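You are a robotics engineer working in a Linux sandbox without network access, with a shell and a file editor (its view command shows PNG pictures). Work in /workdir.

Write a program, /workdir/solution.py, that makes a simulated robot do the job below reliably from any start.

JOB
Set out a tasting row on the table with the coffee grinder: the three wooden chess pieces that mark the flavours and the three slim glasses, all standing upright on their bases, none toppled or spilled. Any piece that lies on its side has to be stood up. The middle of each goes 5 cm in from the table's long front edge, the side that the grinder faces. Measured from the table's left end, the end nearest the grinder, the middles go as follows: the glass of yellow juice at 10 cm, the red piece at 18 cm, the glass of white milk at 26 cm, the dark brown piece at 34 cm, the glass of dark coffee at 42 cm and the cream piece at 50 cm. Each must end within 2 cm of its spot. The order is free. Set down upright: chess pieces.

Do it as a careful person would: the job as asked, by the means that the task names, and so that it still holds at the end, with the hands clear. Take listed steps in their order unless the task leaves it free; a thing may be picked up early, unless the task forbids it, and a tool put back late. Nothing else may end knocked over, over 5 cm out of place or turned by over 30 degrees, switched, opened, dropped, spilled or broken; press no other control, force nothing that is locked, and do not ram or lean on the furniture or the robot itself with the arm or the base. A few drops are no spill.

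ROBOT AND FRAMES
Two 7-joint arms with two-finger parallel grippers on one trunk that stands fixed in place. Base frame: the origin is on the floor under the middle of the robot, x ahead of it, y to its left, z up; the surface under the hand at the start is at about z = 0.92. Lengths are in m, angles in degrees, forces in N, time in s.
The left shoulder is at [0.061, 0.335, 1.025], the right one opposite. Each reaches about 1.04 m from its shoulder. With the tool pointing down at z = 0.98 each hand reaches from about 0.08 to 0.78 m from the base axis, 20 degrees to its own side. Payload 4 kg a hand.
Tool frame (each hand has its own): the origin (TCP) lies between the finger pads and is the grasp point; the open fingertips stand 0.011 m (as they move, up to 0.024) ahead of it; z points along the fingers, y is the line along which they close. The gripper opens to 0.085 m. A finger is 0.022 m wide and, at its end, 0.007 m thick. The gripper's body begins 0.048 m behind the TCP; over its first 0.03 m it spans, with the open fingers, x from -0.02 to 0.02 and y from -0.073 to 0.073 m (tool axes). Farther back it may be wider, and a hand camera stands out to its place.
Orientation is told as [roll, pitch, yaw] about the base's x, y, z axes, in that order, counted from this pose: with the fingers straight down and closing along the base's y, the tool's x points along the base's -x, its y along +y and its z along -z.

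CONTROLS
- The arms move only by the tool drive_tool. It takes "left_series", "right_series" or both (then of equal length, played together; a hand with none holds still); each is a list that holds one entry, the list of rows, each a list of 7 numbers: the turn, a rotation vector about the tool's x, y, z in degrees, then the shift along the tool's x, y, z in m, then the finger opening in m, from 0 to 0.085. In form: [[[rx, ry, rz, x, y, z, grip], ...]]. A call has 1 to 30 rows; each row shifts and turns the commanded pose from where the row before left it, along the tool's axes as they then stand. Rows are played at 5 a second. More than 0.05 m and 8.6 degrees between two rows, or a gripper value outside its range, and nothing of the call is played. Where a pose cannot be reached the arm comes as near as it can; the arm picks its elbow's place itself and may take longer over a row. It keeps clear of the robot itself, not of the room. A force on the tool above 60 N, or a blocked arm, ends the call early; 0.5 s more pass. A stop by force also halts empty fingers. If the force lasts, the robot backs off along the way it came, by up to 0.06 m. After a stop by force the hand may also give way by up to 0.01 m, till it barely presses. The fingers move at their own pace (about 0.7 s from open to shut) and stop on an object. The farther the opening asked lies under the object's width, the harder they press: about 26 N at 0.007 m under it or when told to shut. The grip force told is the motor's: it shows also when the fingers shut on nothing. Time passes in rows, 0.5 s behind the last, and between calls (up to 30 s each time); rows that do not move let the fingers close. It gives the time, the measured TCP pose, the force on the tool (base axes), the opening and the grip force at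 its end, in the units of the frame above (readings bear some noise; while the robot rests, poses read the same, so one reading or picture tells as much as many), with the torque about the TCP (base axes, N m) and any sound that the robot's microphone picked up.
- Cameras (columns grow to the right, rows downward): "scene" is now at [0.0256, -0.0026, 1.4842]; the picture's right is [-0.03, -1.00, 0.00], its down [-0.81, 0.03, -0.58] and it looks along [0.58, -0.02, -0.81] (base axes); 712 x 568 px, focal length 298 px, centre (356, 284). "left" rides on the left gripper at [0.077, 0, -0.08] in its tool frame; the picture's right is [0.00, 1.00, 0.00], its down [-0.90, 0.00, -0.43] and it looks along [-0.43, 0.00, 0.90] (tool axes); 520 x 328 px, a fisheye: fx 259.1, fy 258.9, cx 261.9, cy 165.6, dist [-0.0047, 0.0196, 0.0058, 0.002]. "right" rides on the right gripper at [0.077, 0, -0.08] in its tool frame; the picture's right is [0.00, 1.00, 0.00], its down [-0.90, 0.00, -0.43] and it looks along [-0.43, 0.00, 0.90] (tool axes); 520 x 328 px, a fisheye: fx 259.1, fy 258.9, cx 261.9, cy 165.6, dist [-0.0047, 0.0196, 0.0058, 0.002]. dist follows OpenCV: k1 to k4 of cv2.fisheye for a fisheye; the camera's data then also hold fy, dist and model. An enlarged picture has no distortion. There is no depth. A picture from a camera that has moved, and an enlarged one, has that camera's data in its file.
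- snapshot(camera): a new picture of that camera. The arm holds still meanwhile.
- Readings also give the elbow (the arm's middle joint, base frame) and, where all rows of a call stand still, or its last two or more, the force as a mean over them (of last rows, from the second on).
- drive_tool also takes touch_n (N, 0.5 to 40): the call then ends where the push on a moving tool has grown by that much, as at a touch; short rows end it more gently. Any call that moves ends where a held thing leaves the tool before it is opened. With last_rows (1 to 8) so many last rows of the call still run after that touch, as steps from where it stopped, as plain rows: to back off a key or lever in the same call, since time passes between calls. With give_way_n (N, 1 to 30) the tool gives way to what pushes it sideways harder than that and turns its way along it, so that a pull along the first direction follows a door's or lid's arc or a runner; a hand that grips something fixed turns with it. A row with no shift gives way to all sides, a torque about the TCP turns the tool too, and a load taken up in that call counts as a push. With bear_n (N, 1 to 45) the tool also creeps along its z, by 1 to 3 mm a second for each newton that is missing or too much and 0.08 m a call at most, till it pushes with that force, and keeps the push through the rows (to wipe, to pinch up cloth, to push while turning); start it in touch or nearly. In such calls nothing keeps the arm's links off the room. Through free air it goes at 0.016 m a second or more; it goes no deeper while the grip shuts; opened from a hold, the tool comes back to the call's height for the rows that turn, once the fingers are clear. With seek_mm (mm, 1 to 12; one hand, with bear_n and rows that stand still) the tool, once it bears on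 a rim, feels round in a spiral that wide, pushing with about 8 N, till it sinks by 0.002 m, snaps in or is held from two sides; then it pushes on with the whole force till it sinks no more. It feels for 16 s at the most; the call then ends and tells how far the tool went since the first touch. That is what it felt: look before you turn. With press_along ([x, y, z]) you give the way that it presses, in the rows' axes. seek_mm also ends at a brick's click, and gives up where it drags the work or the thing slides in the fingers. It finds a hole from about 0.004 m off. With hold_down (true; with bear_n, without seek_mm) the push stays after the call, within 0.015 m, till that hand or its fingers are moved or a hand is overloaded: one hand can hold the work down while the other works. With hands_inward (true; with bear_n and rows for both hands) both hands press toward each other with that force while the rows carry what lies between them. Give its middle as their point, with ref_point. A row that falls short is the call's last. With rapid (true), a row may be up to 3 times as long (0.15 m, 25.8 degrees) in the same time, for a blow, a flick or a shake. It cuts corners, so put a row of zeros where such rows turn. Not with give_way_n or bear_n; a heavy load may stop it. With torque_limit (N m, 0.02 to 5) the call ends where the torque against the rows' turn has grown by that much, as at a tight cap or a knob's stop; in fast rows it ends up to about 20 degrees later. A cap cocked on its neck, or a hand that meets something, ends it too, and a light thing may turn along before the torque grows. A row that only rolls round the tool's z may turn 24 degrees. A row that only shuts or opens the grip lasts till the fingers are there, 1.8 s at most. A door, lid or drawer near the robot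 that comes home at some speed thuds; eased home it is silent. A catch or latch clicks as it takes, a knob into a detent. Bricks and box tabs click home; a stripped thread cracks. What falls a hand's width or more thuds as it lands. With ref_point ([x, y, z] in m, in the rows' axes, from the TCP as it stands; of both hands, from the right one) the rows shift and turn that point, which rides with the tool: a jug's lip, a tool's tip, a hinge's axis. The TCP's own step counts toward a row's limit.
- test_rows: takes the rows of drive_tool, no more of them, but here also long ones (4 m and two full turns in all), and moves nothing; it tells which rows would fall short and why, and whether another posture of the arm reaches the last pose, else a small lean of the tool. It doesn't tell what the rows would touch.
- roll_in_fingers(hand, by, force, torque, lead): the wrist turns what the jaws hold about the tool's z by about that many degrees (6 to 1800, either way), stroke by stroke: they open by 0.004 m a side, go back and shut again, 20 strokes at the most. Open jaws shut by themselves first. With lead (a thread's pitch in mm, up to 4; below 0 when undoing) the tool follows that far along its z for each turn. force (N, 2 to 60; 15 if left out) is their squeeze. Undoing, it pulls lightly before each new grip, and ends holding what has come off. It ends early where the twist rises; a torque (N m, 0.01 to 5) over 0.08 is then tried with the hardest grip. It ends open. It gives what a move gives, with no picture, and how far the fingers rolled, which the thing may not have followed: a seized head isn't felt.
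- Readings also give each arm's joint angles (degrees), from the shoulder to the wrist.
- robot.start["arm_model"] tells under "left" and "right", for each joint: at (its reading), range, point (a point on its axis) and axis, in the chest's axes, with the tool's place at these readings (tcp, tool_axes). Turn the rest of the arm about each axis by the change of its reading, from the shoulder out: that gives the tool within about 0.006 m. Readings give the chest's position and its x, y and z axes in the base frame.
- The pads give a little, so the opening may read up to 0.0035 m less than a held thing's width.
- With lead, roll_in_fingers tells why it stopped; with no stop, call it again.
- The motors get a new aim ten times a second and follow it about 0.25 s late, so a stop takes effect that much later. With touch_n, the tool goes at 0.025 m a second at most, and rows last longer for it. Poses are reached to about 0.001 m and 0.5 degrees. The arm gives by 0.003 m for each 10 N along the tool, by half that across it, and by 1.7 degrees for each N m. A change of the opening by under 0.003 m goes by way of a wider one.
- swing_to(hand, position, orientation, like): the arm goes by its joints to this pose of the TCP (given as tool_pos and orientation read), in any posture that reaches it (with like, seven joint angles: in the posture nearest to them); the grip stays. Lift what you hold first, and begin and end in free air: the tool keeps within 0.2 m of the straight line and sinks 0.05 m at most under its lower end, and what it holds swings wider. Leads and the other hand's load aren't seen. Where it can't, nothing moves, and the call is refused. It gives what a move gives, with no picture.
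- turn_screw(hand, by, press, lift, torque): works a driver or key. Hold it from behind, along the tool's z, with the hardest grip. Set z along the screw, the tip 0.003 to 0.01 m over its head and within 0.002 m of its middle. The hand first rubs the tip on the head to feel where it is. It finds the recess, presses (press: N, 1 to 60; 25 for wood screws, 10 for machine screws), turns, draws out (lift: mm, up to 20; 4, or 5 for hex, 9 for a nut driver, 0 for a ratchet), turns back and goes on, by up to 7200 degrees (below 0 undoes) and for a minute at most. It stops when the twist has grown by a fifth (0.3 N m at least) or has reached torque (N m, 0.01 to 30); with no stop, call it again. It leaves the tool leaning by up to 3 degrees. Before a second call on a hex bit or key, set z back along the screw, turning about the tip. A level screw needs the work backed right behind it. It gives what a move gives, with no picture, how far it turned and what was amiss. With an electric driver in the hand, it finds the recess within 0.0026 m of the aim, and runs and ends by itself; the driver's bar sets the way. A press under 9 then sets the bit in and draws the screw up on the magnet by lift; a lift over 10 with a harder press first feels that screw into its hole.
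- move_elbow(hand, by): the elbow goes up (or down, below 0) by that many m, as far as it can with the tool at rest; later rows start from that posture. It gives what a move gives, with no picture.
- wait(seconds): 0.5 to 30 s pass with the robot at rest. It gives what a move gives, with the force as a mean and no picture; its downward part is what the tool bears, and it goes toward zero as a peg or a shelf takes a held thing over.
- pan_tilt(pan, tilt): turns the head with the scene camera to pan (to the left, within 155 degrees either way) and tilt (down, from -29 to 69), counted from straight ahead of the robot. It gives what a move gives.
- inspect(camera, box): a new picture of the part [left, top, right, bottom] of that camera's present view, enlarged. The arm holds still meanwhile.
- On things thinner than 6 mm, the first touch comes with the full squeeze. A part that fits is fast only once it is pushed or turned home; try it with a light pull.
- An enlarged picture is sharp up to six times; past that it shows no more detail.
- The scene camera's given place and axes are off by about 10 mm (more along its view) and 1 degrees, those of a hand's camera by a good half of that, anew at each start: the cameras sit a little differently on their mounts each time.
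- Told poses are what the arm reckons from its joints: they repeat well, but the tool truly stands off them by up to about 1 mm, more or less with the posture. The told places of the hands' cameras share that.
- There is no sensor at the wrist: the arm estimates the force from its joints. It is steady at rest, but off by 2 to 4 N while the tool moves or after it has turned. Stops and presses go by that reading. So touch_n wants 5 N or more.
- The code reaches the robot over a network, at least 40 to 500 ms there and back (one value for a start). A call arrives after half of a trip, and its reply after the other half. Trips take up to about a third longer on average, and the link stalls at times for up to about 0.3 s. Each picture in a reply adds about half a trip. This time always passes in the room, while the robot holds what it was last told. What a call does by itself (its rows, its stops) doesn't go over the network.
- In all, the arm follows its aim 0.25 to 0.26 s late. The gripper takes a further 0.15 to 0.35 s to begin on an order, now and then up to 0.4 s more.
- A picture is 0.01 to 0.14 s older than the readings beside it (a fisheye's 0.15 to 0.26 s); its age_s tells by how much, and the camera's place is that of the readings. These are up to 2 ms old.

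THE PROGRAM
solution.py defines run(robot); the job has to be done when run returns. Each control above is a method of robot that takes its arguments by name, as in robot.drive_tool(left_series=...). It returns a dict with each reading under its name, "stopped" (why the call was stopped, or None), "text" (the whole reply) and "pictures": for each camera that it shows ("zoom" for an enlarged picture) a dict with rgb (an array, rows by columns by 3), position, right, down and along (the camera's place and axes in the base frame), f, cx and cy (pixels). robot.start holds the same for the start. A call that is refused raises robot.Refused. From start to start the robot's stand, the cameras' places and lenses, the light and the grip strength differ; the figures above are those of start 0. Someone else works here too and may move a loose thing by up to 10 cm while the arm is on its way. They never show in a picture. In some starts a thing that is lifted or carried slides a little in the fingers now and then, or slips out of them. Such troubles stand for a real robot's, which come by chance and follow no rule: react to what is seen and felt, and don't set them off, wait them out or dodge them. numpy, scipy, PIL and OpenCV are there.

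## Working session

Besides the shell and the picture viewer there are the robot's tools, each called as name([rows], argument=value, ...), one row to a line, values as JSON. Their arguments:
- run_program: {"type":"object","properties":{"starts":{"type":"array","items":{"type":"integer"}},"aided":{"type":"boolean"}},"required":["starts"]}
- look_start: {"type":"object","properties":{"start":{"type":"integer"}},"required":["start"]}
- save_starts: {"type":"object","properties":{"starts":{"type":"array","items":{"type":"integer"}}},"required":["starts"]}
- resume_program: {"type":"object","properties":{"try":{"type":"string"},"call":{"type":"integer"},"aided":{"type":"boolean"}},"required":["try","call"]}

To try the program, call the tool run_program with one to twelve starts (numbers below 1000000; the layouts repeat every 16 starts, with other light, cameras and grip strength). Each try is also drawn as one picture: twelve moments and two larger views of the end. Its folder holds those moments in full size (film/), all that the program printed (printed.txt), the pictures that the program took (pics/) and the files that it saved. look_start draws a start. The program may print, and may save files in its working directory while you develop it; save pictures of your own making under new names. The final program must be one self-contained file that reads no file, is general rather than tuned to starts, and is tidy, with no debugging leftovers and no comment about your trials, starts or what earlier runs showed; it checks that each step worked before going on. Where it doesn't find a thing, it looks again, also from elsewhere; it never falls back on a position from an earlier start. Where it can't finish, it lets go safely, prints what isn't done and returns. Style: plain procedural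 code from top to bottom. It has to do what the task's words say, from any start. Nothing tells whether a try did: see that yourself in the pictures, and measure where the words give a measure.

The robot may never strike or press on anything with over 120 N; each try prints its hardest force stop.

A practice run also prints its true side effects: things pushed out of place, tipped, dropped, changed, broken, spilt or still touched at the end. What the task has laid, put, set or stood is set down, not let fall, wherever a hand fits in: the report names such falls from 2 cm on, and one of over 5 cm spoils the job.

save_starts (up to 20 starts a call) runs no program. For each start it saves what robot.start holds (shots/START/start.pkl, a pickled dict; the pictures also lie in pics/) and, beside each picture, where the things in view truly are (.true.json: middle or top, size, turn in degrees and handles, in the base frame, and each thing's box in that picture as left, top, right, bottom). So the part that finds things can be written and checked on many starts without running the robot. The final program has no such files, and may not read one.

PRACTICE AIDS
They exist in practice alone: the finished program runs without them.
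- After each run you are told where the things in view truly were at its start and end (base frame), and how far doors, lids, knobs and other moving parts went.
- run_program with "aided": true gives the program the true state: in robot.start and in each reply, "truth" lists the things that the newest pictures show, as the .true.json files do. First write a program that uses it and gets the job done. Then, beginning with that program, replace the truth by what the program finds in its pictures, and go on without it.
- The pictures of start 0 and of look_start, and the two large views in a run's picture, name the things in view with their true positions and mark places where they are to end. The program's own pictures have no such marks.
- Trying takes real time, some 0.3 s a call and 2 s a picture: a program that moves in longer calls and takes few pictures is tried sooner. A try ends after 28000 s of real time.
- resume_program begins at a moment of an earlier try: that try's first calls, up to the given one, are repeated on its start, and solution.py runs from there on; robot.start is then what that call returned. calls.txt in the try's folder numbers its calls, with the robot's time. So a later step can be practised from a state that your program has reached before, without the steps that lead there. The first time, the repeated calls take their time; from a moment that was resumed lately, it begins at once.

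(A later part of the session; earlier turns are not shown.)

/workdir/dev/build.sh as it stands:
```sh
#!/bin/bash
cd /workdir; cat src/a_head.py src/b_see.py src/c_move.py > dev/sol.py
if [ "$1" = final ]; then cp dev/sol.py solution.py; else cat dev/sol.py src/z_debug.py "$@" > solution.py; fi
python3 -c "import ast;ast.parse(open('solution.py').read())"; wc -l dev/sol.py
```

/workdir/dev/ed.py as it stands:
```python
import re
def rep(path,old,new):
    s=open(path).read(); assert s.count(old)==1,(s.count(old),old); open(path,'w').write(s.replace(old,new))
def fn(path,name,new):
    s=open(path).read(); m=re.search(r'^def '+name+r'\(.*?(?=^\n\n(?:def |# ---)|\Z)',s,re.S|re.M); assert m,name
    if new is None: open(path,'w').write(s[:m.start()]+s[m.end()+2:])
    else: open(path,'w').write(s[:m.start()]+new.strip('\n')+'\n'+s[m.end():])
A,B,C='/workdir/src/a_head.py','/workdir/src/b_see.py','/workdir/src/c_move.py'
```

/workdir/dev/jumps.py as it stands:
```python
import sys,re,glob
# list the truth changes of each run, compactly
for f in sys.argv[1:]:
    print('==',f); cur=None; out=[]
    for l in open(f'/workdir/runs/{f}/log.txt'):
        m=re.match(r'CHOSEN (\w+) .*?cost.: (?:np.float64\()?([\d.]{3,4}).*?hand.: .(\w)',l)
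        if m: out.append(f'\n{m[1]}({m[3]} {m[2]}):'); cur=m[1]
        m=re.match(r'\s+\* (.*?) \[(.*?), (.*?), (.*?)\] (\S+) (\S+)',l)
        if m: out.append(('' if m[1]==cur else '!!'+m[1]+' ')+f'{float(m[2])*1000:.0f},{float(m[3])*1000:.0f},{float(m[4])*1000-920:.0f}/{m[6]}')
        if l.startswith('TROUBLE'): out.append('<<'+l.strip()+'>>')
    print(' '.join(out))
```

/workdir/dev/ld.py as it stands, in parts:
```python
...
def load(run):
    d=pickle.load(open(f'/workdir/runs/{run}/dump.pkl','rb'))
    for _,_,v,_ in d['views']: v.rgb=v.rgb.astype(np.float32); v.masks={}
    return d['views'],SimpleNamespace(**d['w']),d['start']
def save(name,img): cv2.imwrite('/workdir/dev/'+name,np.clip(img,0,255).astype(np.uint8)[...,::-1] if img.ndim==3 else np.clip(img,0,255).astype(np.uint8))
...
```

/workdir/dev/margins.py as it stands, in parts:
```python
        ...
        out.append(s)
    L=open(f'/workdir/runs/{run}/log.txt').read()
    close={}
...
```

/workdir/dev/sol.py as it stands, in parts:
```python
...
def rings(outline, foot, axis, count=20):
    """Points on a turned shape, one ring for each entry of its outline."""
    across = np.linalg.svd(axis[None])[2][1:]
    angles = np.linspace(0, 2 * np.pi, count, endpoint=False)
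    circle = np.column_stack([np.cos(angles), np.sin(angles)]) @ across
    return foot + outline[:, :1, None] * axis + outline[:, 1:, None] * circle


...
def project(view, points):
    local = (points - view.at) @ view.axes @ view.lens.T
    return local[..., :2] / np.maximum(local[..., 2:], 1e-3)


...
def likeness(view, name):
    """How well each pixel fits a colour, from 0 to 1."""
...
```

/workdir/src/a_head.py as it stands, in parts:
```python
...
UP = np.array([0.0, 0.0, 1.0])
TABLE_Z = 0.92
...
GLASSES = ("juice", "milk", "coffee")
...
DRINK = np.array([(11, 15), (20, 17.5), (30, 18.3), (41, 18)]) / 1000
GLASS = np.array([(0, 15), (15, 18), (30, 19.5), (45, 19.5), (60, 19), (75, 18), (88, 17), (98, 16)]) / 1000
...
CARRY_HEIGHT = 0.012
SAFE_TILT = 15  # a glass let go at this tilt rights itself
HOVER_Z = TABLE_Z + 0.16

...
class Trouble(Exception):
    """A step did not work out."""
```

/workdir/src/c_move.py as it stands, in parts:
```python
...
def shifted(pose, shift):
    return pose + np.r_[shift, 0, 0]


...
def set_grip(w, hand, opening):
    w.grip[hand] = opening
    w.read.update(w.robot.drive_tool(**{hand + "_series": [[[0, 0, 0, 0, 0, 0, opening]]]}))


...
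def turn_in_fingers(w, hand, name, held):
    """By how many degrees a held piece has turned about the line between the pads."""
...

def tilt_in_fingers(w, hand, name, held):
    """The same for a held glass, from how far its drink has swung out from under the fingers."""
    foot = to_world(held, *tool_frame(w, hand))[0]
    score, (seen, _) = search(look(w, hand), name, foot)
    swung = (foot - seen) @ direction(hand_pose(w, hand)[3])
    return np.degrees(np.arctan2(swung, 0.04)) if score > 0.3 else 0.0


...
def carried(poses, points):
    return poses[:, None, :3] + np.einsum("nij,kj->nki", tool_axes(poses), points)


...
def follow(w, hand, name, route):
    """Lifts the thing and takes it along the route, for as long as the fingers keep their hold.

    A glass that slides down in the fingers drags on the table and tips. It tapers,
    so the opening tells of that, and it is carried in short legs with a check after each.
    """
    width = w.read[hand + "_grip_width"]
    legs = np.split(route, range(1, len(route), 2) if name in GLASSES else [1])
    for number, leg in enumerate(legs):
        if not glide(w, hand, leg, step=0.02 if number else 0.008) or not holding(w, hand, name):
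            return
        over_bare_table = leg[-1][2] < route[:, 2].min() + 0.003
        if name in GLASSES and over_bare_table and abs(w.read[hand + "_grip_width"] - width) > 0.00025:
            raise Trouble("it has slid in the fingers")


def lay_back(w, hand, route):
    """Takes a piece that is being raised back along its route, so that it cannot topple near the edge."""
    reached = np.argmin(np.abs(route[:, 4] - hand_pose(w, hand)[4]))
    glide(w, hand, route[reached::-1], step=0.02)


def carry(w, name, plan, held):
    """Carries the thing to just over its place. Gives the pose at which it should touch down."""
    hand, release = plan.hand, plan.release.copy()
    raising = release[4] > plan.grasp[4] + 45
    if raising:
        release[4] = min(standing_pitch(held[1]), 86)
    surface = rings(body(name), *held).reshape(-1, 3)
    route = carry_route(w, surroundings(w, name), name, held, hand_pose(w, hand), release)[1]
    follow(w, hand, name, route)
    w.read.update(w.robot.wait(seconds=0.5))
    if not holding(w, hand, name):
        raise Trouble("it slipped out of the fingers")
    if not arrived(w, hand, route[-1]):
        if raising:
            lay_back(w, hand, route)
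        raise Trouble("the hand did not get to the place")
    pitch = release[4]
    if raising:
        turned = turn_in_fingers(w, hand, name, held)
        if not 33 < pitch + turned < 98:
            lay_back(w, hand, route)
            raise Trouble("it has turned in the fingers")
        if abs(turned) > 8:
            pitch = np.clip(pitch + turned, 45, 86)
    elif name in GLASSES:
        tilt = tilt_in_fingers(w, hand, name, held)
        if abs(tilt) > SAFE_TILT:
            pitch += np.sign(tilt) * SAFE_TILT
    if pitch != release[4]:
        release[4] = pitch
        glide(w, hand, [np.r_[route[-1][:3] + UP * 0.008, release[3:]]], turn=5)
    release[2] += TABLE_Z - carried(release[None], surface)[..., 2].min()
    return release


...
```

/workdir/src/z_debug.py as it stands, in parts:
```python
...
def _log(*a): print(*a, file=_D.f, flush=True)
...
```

```bash
cd /workdir/dev && cat > g1.py <<'E'
from ld import *
import re
S=[]
for run in sys.argv[1:]:
    d=pickle.load(open(f'/workdir/runs/{run}/dump.pkl','rb')); n=None; k=0
    for l in open(f'/workdir/runs/{run}/log.txt'):
        m=re.match(r'\s+# (\d+) (snapshot|inspect)',l)
        if m: n=int(m[1])
        if 'GTILT' in l:
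            name=l.split()[1]; _,c,v,T=next(x for x in d['views'] if x[0]==n); k+=1
            if run=='033_start200' and 2<k<11: continue
            v.rgb=v.rgb.astype(np.float32); v.masks={}; S.append((name,v,T[name]))
pickle.dump(S,open('gt.pkl','wb'))
cols=[]
for name,v,t in S:
    a=v.rgb.copy(); foot=v.tool[0]-UP*0.066
    for q in project(v,rings(np.vstack([GLASS[[-1]],DRINK[[0,-1]]]),foot,UP).reshape(-1,3)): cv2.circle(a,tuple(np.round(q).astype(int)),1,(0,255,0))
    cv2.putText(a,f"{name} {t['tilt']}",(245,165),0,.5,(255,255,0))
    cols.append(np.vstack([a[150:420,240:440],np.dstack([likeness(v,name)*255]*3)[150:420,240:440]]))
save('o.png',np.hstack(cols))
E
python3 g1.py 033_start200 033_start103
```

```text
(no output)
```

View /workdir/dev/o.png

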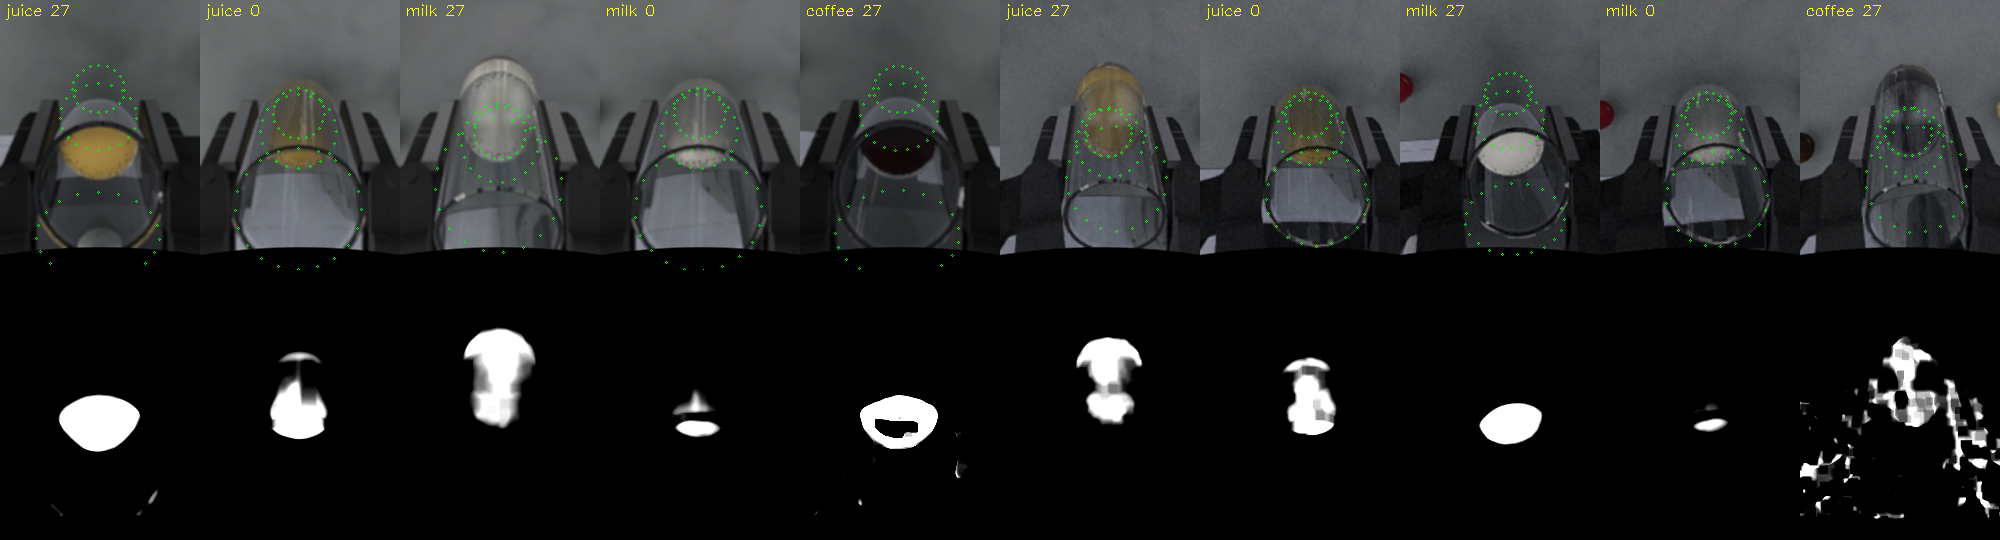

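```bash
cd /workdir/dev && python3 - <<'E'
from ed import *
fn(C,'tilt_in_fingers',None)
rep(A,'SAFE_TILT = 15  # a glass let go at this tilt rights itself\n','')
s=open(C).read()
a=s.index('    pitch = release[4]\n    if raising:'); b=s.index('    release[2] += TABLE_Z - carried(release[None]')
open(C,'w').write(s[:a]+'''    if raising:
        turned = turn_in_fingers(w, hand, name, held)
        if abs(turned) > 8:
            pitch = np.clip(release[4] + turned, 45, 86)
            if abs(release[4] + turned - pitch) > 12:
                lay_back(w, hand, route)
                raise Trouble("it has turned in the fingers")
            release[4] = pitch
            glide(w, hand, [np.r_[route[-1][:3] + UP * 0.008, release[3:]]])
'''+s[b:])
rep(C,'> 0.00025:','> 0.00015:')
E
cat > wd.py <<'E'
import re,glob,sys,numpy as np,collections
D=[]
for f in sorted(glob.glob('/workdir/runs/*/log.txt')):
    if f.split('/')[-2]<sys.argv[1]: continue
    L=open(f).read().split('\n'); st=None; z=0.969; tl=0
    for i,l in enumerate(L):
        m=re.match(r'\s+# (\d+) \d+s drive (\w) \[(.*?)\] \[.*?\] g ([\d.]+)',l)
        if not m: continue
        g=float(m[4]); hz=float(m[3].split(',')[2])
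        t=re.match(r'\s+\* (juice|milk|coffee) \[(.*?)\]',L[i+1])
        if t: z=float(t[2].split(',')[2])
        if 0.03<g<0.04:
            if st is None: st=(g,hz); z=0.969
            elif hz-st[1]>0.009 and 'STOP' not in l: D.append((round((hz-st[1]-(z-0.969))*1000),round((st[0]-g)*1000,1)))
        else: st=None
print('no slide',sorted(collections.Counter(b for a,b in D if a<3).items())); print('slides',sorted(d for d in D if d[0]>=3))
E
python3 wd.py 011
cat > t_drag.py <<'E'

_g=glide; _cnt={}
_fo=follow
def follow(w,hand,name,route):
    _cnt['name']=name; _cnt['k']=0; _cnt[name]=_cnt.get(name,0)+1
    try: _fo(w,hand,name,route)
    finally: _cnt['name']=None
def glide(w,hand,keys,**k):
    n=_cnt.get('name')
    if n in GLASSES and _cnt[n]<=2:
        _cnt['k']+=1
        if _cnt['k']==2+_cnt[n]:
            _log('FORCED slide'); set_grip(w,hand,0.042); w.robot.wait(seconds=1); set_grip(w,hand,0)
            keys=[shifted(p,-UP*0.001) for p in keys]
    return _g(w,hand,keys,**k)
E
./build.sh dev/t_drag.py
```

```text
no slide [(0.0, 405), (0.2, 1), (0.3, 3), (0.4, 3)]
slides [(3, 0.4), (3, 0.5), (5, 0.0), (6, 0.3), (11, 0.3), (11, 2.1), (11, 2.4), (11, 2.5), (12, -0.4), (12, 0.8), (12, 0.8), (12, 2.1), (12, 2.2), (13, 0.6), (13, 0.8), (13, 0.8), (13, 1.0), (13, 1.0), (13, 1.1), (13, 1.2), (13, 1.2), (13, 1.4), (14, 1.0)]
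1322 dev/sol.py
```

run_program(starts=[200,7], aided=true)

```text
start 200: the program crashed; ended at 0 s after 0 calls; force stops 0; side effects: none; picture: runs/034_start200/film.png
truly, at the start (base frame, m): chess queen middle [0.677, 0.242, 0.928], turned -110.0 degrees; machine table top [0.58, 0.0, 0.92], turned -90.0 degrees; chess bishop middle [0.608, -0.416, 0.931], turned 2.0 degrees; chess bishop middle [0.606, -0.116, 0.928], turned -180.0 degrees; aroma glass middle [0.63, 0.35, 0.969], turned -90.0 degrees; aroma glass middle [0.69, 0.09, 0.969], turned -90.0 degrees; aroma glass middle [0.7, 0.0, 0.969], turned -90.0 degrees; black-handled portafilter middle [0.55, -0.21, 0.941], turned -90.0 degrees; tamping mat middle [0.56, -0.27, 0.923], turned -90.0 degrees; wood-handled portafilter middle [0.55, -0.325, 0.941], turned -90.0 degrees
truly, at the end (base frame, m): chess queen middle [0.677, 0.242, 0.928], turned -110.0 degrees; machine table top [0.58, 0.0, 0.92], turned -90.0 degrees; chess bishop middle [0.608, -0.416, 0.931], turned 2.0 degrees; chess bishop middle [0.606, -0.116, 0.928], turned -180.0 degrees; aroma glass middle [0.63, 0.35, 0.969], turned -90.0 degrees; aroma glass middle [0.69, 0.09, 0.969], turned -90.0 degrees; aroma glass middle [0.7, 0.0, 0.969], turned -90.0 degrees; black-handled portafilter middle [0.55, -0.21, 0.941], turned -90.0 degrees; tamping mat middle [0.56, -0.27, 0.923], turned -90.0 degrees; wood-handled portafilter middle [0.55, -0.325, 0.941], turned -90.0 degrees
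Traceback (most recent call last):
  File "solution.py", line 1399, in <module>
    _wrap('tilt_in_fingers',lambda r,t,w,h,n,held: _log('   GTILT',n,round(r,1),'true',_D.T[n]['tilt'],'score',round(float(search(SimpleNamespace(**vars(_D.views[-1][2])),n,to_world(held,*tool_frame(w,h))[0])[0]),2)))
    ~~~~~^^^^^^^^^^^^^^^^^^^^^^^^^^^^^^^^^^^^^^^^^^^^^^^^^^^^^^^^^^^^^^^^^^^^^^^^^^^^^^^^^^^^^^^^^^^^^^^^^^^^^^^^^^^^^^^^^^^^^^^^^^^^^^^^^^^^^^^^^^^^^^^^^^^^^^^^^^^^^^^^^^^^^^^^^^^^^^^^^^^^^^^^^^^^^^^^^^^^^^^^^^^^^^^^
  File "solution.py", line 1363, in _wrap
    fn=globals()[name]
       ~~~~~~~~~^^^^^^
KeyError: 'tilt_in_fingers'

start 7: the program crashed; ended at 0 s after 0 calls; force stops 0; side effects: none; picture: runs/034_start7/film.png
truly, at the start (base frame, m): chess queen middle [0.627, 0.242, 0.928], turned -110.0 degrees; machine table top [0.53, 0.0, 0.92], turned -90.0 degrees; chess bishop middle [0.558, -0.416, 0.931], turned 2.0 degrees; chess bishop middle [0.556, -0.116, 0.928], turned -180.0 degrees; aroma glass middle [0.58, 0.35, 0.969], turned -90.0 degrees; aroma glass middle [0.64, 0.09, 0.969], turned -90.0 degrees; aroma glass middle [0.65, 0.0, 0.969], turned -90.0 degrees; black-handled portafilter middle [0.5, -0.21, 0.941], turned -90.0 degrees; tamping mat middle [0.51, -0.27, 0.923], turned -90.0 degrees; wood-handled portafilter middle [0.5, -0.325, 0.941], turned -90.0 degrees; grinder power switch middle [0.775, 0.03, 1.208], turned to 50.0 degrees (shut 0.0, open 50.0); grind key middle [0.797, 0.03, 1.155], slid to -0.0 (shut 0.0, open 0.002)
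truly, at the end (base frame, m): chess queen middle [0.627, 0.242, 0.928], turned -110.0 degrees; machine table top [0.53, 0.0, 0.92], turned -90.0 degrees; chess bishop middle [0.558, -0.416, 0.931], turned 2.0 degrees; chess bishop middle [0.556, -0.116, 0.928], turned -180.0 degrees; aroma glass middle [0.58, 0.35, 0.969], turned -90.0 degrees; aroma glass middle [0.64, 0.09, 0.969], turned -90.0 degrees; aroma glass middle [0.65, 0.0, 0.969], turned -90.0 degrees; black-handled portafilter middle [0.5, -0.21, 0.941], turned -90.0 degrees; tamping mat middle [0.51, -0.27, 0.923], turned -90.0 degrees; wood-handled portafilter middle [0.5, -0.325, 0.941], turned -90.0 degrees; grinder power switch middle [0.775, 0.03, 1.208], turned to 50.0 degrees (shut 0.0, open 50.0); grind key middle [0.797, 0.03, 1.155], slid to -0.0 (shut 0.0, open 0.002)
truly, parts that move: grinder power switch turns from 0 (shut) to 50 (open) degrees: 50 at the start, 50 to 50 on the way, 50 at the end; grind key slides from 0 (shut) to 2 (open) mm: -0 at the start, -0 to -0 on the way, -0 at the end
Traceback (most recent call last):
  File "solution.py", line 1399, in <module>
    _wrap('tilt_in_fingers',lambda r,t,w,h,n,held: _log('   GTILT',n,round(r,1),'true',_D.T[n]['tilt'],'score',round(float(search(SimpleNamespace(**vars(_D.views[-1][2])),n,to_world(held,*tool_frame(w,h))[0])[0]),2)))
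    ~~~~~^^^^^^^^^^^^^^^^^^^^^^^^^^^^^^^^^^^^^^^^^^^^^^^^^^^^^^^^^^^^^^^^^^^^^^^^^^^^^^^^^^^^^^^^^^^^^^^^^^^^^^^^^^^^^^^^^^^^^^^^^^^^^^^^^^^^^^^^^^^^^^^^^^^^^^^^^^^^^^^^^^^^^^^^^^^^^^^^^^^^^^^^^^^^^^^^^^^^^^^^^^^^^^^^
  File "solution.py", line 1363, in _wrap
    fn=globals()[name]
       ~~~~~~~~~^^^^^^
KeyError: 'tilt_in_fingers'
```

```bash
cd /workdir && for r in $(ls -dt runs/*/ | head -2 | cut -d/ -f2); do python3 dev/jumps.py $r | grep -E "==|^(juice|milk|coffee)" | sed -E 's/: (([^ ]+ ){1}).*(( [0-9-]+,[^ ]+){4})/: \1..\3/; s/TROUBLE move_thing it has //'; done; python3 dev/wd.py 034
```

```text
== 034_start200
== 034_start7
no slide []
slides []Traceback (most recent call last):
  File "/workdir/dev/jumps.py", line 5, in <module>
    for l in open(f'/workdir/runs/{f}/log.txt'):
             ~~~~^^^^^^^^^^^^^^^^^^^^^^^^^^^^^^
FileNotFoundError: [Errno 2] No such file or directory: '/workdir/runs/034_start200/log.txt'
Traceback (most recent call last):
  File "/workdir/dev/jumps.py", line 5, in <module>
    for l in open(f'/workdir/runs/{f}/log.txt'):
             ~~~~^^^^^^^^^^^^^^^^^^^^^^^^^^^^^^
FileNotFoundError: [Errno 2] No such file or directory: '/workdir/runs/034_start7/log.txt'
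```

```bash
cd /workdir && sed -i '/tilt_in_fingers/d' src/z_debug.py && dev/build.sh dev/t_drag.py && python3 -c "import runpy; runpy.run_path('solution.py'); print('loads')"
```

```text
1322 dev/sol.py
loads
```

run_program(starts=[200,7], aided=true)

```text
start 200: the program ran to its end; ended at 797 s after 481 calls; force stops 0; side effects: none; picture: runs/035_start200/film.png
truly, at the start (base frame, m): chess queen middle [0.677, 0.242, 0.928], turned -110.0 degrees; machine table top [0.58, 0.0, 0.92], turned -90.0 degrees; chess bishop middle [0.608, -0.416, 0.931], turned 2.0 degrees; chess bishop middle [0.606, -0.116, 0.928], turned -180.0 degrees; aroma glass middle [0.63, 0.35, 0.969], turned -90.0 degrees; aroma glass middle [0.69, 0.09, 0.969], turned -90.0 degrees; aroma glass middle [0.7, 0.0, 0.969], turned -90.0 degrees; black-handled portafilter middle [0.55, -0.21, 0.941], turned -90.0 degrees; tamping mat middle [0.56, -0.27, 0.923], turned -90.0 degrees; wood-handled portafilter middle [0.55, -0.325, 0.941], turned -90.0 degrees
truly, at the end (base frame, m): chess queen middle [0.491, 0.257, 0.947], turned 156.0 degrees; machine table top [0.58, 0.0, 0.92], turned -90.0 degrees; chess bishop middle [0.492, 0.096, 0.945], turned 61.0 degrees; chess bishop middle [0.489, -0.064, 0.945], turned 99.0 degrees; aroma glass middle [0.494, 0.335, 0.969], turned -91.0 degrees; aroma glass middle [0.493, 0.175, 0.969], turned -68.0 degrees; aroma glass middle [0.491, 0.015, 0.969], turned -81.0 degrees; espresso machine power switch middle [0.547, -0.56, 1.281], turned to 50.0 degrees (shut 0.0, open 50.0); wood-handled portafilter middle [0.55, -0.325, 0.941], turned -90.0 degrees
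truly, parts that move: espresso machine power switch turns from 0 (shut) to 50 (open) degrees: 50 at the start, 50 to 50 on the way, 50 at the end; grinder power switch turns from 0 (shut) to 50 (open) degrees: 50 at the start, 50 to 50 on the way, 50 at the end; grind key slides from 0 (shut) to 2 (open) mm: -0 at the start, -0 to -0 on the way, -0 at the end
Trouble with the glass of juice: it has slid in the fingers
Trouble with the glass of juice: it has slid in the fingers
Trouble with the glass of milk: it has slid in the fingers
Trouble with the glass of milk: it has slid in the fingers
Trouble with the glass of coffee: it has slid in the fingers
Trouble with the glass of coffee: it has slid in the fingers
The tasting row is set out.

start 7: the program ran to its end; ended at 767 s after 459 calls; force stops 0; side effects: none; picture: runs/035_start7/film.png
truly, at the start (base frame, m): chess queen middle [0.627, 0.242, 0.928], turned -110.0 degrees; machine table top [0.53, 0.0, 0.92], turned -90.0 degrees; chess bishop middle [0.558, -0.416, 0.931], turned 2.0 degrees; chess bishop middle [0.556, -0.116, 0.928], turned -180.0 degrees; aroma glass middle [0.58, 0.35, 0.969], turned -90.0 degrees; aroma glass middle [0.64, 0.09, 0.969], turned -90.0 degrees; aroma glass middle [0.65, 0.0, 0.969], turned -90.0 degrees; black-handled portafilter middle [0.5, -0.21, 0.941], turned -90.0 degrees; tamping mat middle [0.51, -0.27, 0.923], turned -90.0 degrees; wood-handled portafilter middle [0.5, -0.325, 0.941], turned -90.0 degrees; grinder power switch middle [0.775, 0.03, 1.208], turned to 50.0 degrees (shut 0.0, open 50.0); grind key middle [0.797, 0.03, 1.155], slid to -0.0 (shut 0.0, open 0.002)
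truly, at the end (base frame, m): chess queen middle [0.44, 0.257, 0.947], turned 155.0 degrees; machine table top [0.53, 0.0, 0.92], turned -90.0 degrees; chess bishop middle [0.442, 0.098, 0.945], turned 82.0 degrees; chess bishop middle [0.444, -0.062, 0.945], turned 100.0 degrees; aroma glass middle [0.441, 0.338, 0.969], turned -89.0 degrees; aroma glass middle [0.442, 0.178, 0.969], turned -52.0 degrees; aroma glass middle [0.44, 0.018, 0.969], turned -87.0 degrees; wood-handled portafilter middle [0.5, -0.325, 0.941], turned -90.0 degrees; tamping mat middle [0.51, -0.27, 0.923], turned -90.0 degrees; black-handled portafilter middle [0.5, -0.21, 0.941], turned -90.0 degrees
truly, parts that move: grinder power switch turns from 0 (shut) to 50 (open) degrees: 50 at the start, 50 to 50 on the way, 50 at the end; grind key slides from 0 (shut) to 2 (open) mm: -0 at the start, -0 to -0 on the way, -0 at the end; espresso machine power switch turns from 0 (shut) to 50 (open) degrees: 50 at the start, 50 to 50 on the way, 50 at the end
Trouble with the dark piece: it slipped out of the fingers
Trouble with the glass of juice: it has slid in the fingers
Trouble with the glass of juice: it has slid in the fingers
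Trouble with the glass of milk: it has slid in the fingers
Trouble with the glass of milk: it has slid in the fingers
Trouble with the glass of coffee: it has slid in the fingers
Trouble with the glass of coffee: it has slid in the fingers
The tasting row is set out.
```

```bash
cd /workdir && for r in $(ls -dt runs/*/ | head -2 | cut -d/ -f2); do python3 dev/jumps.py $r | grep -E "==|^(juice|milk|coffee)" | sed -E 's/: (([^ ]+ ){1}).*(( [0-9-]+,[^ ]+){4})/: \1..\3/; s/TROUBLE move_thing it has //'; done; python3 dev/wd.py 034
```

```text
== 035_start200
juice(l 0.00): 630,349,49/0 .. 610,348,49/0 610,347,49/0 591,346,49/0 590,346,49/0 <<slid in the fingers>> 
juice(l 0.00): 591,347,62/0 .. 551,343,49/0 551,342,49/0 532,340,49/1 532,340,49/0 <<slid in the fingers>> 
juice(l 0.00): 532,340,61/1 512,337,61/0 493,335,61/1 494,336,61/1 494,335,49/0 
milk(l 0.82): 691,90,62/0 .. 670,98,49/0 671,98,49/0 651,107,49/1 651,107,49/0 <<slid in the fingers>> 
milk(l 0.23): 651,107,61/0 .. 594,132,49/2 577,139,52/19 576,140,52/19 592,134,49/0 <<slid in the fingers>> 
milk(l 0.22): 592,135,49/0 .. 512,167,61/0 492,176,60/0 492,176,61/0 493,175,49/0 
coffee(l 0.52): 700,-1,49/0 699,-1,49/0 <<slid in the fingers>> 
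coffee(r 0.58): 699,0,49/0 .. 657,3,61/0 657,3,49/0 637,4,49/1 637,5,49/0 <<slid in the fingers>> 
coffee(l 0.45): 637,5,49/0 .. 512,13,60/0 492,16,61/0 491,15,49/0 491,15,49/0
== 035_start7
juice(l 0.01): 581,350,61/1 .. 560,348,49/0 541,347,49/1 540,347,49/0 541,347,49/0 <<slid in the fingers>> 
juice(l 0.00): 541,348,49/0 .. 501,344,49/0 482,342,49/1 482,342,49/0 481,343,49/0 <<slid in the fingers>> 
juice(l 0.00): 481,343,61/0 461,340,61/1 440,337,61/0 440,338,61/0 441,338,49/0 
milk(l 0.64): 641,91,49/0 .. 622,99,61/0 624,98,49/0 622,98,49/0 603,107,49/0 <<slid in the fingers>> 
milk(l 0.26): 603,107,61/0 .. 563,125,49/0 544,133,49/0 543,133,49/0 543,134,49/0 <<slid in the fingers>> 
milk(l 0.26): 544,134,61/0 .. 459,170,61/0 442,178,62/0 442,178,61/0 442,178,49/0 
coffee(l 0.54): 651,1,49/0 650,1,49/0 <<slid in the fingers>> 
coffee(r 0.60): 650,2,49/0 .. 612,4,49/0 609,5,49/0 589,8,49/0 588,8,49/0 <<slid in the fingers>> 
coffee(l 0.51): 589,10,49/0 .. 441,19,62/0 441,19,61/0 441,19,57/0 440,18,49/0
no slide [(0.0, 61)]
slides [(13, 0.8), (14, 1.0)]
```

```bash
cd /workdir && dev/build.sh final && wc -l solution.py && python -c "import solution; print('ok')" && awk '{ if (length($0)>m) m=length($0) } END {print m}' solution.py && (python -m pyflakes solution.py 2>&1 | head) ; grep -n "debug\|truth\|open(\|imwrite\|save(" solution.py
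```

```text
1322 dev/sol.py
1322 solution.py
ok
117
python3.13: No module named pyflakes
```

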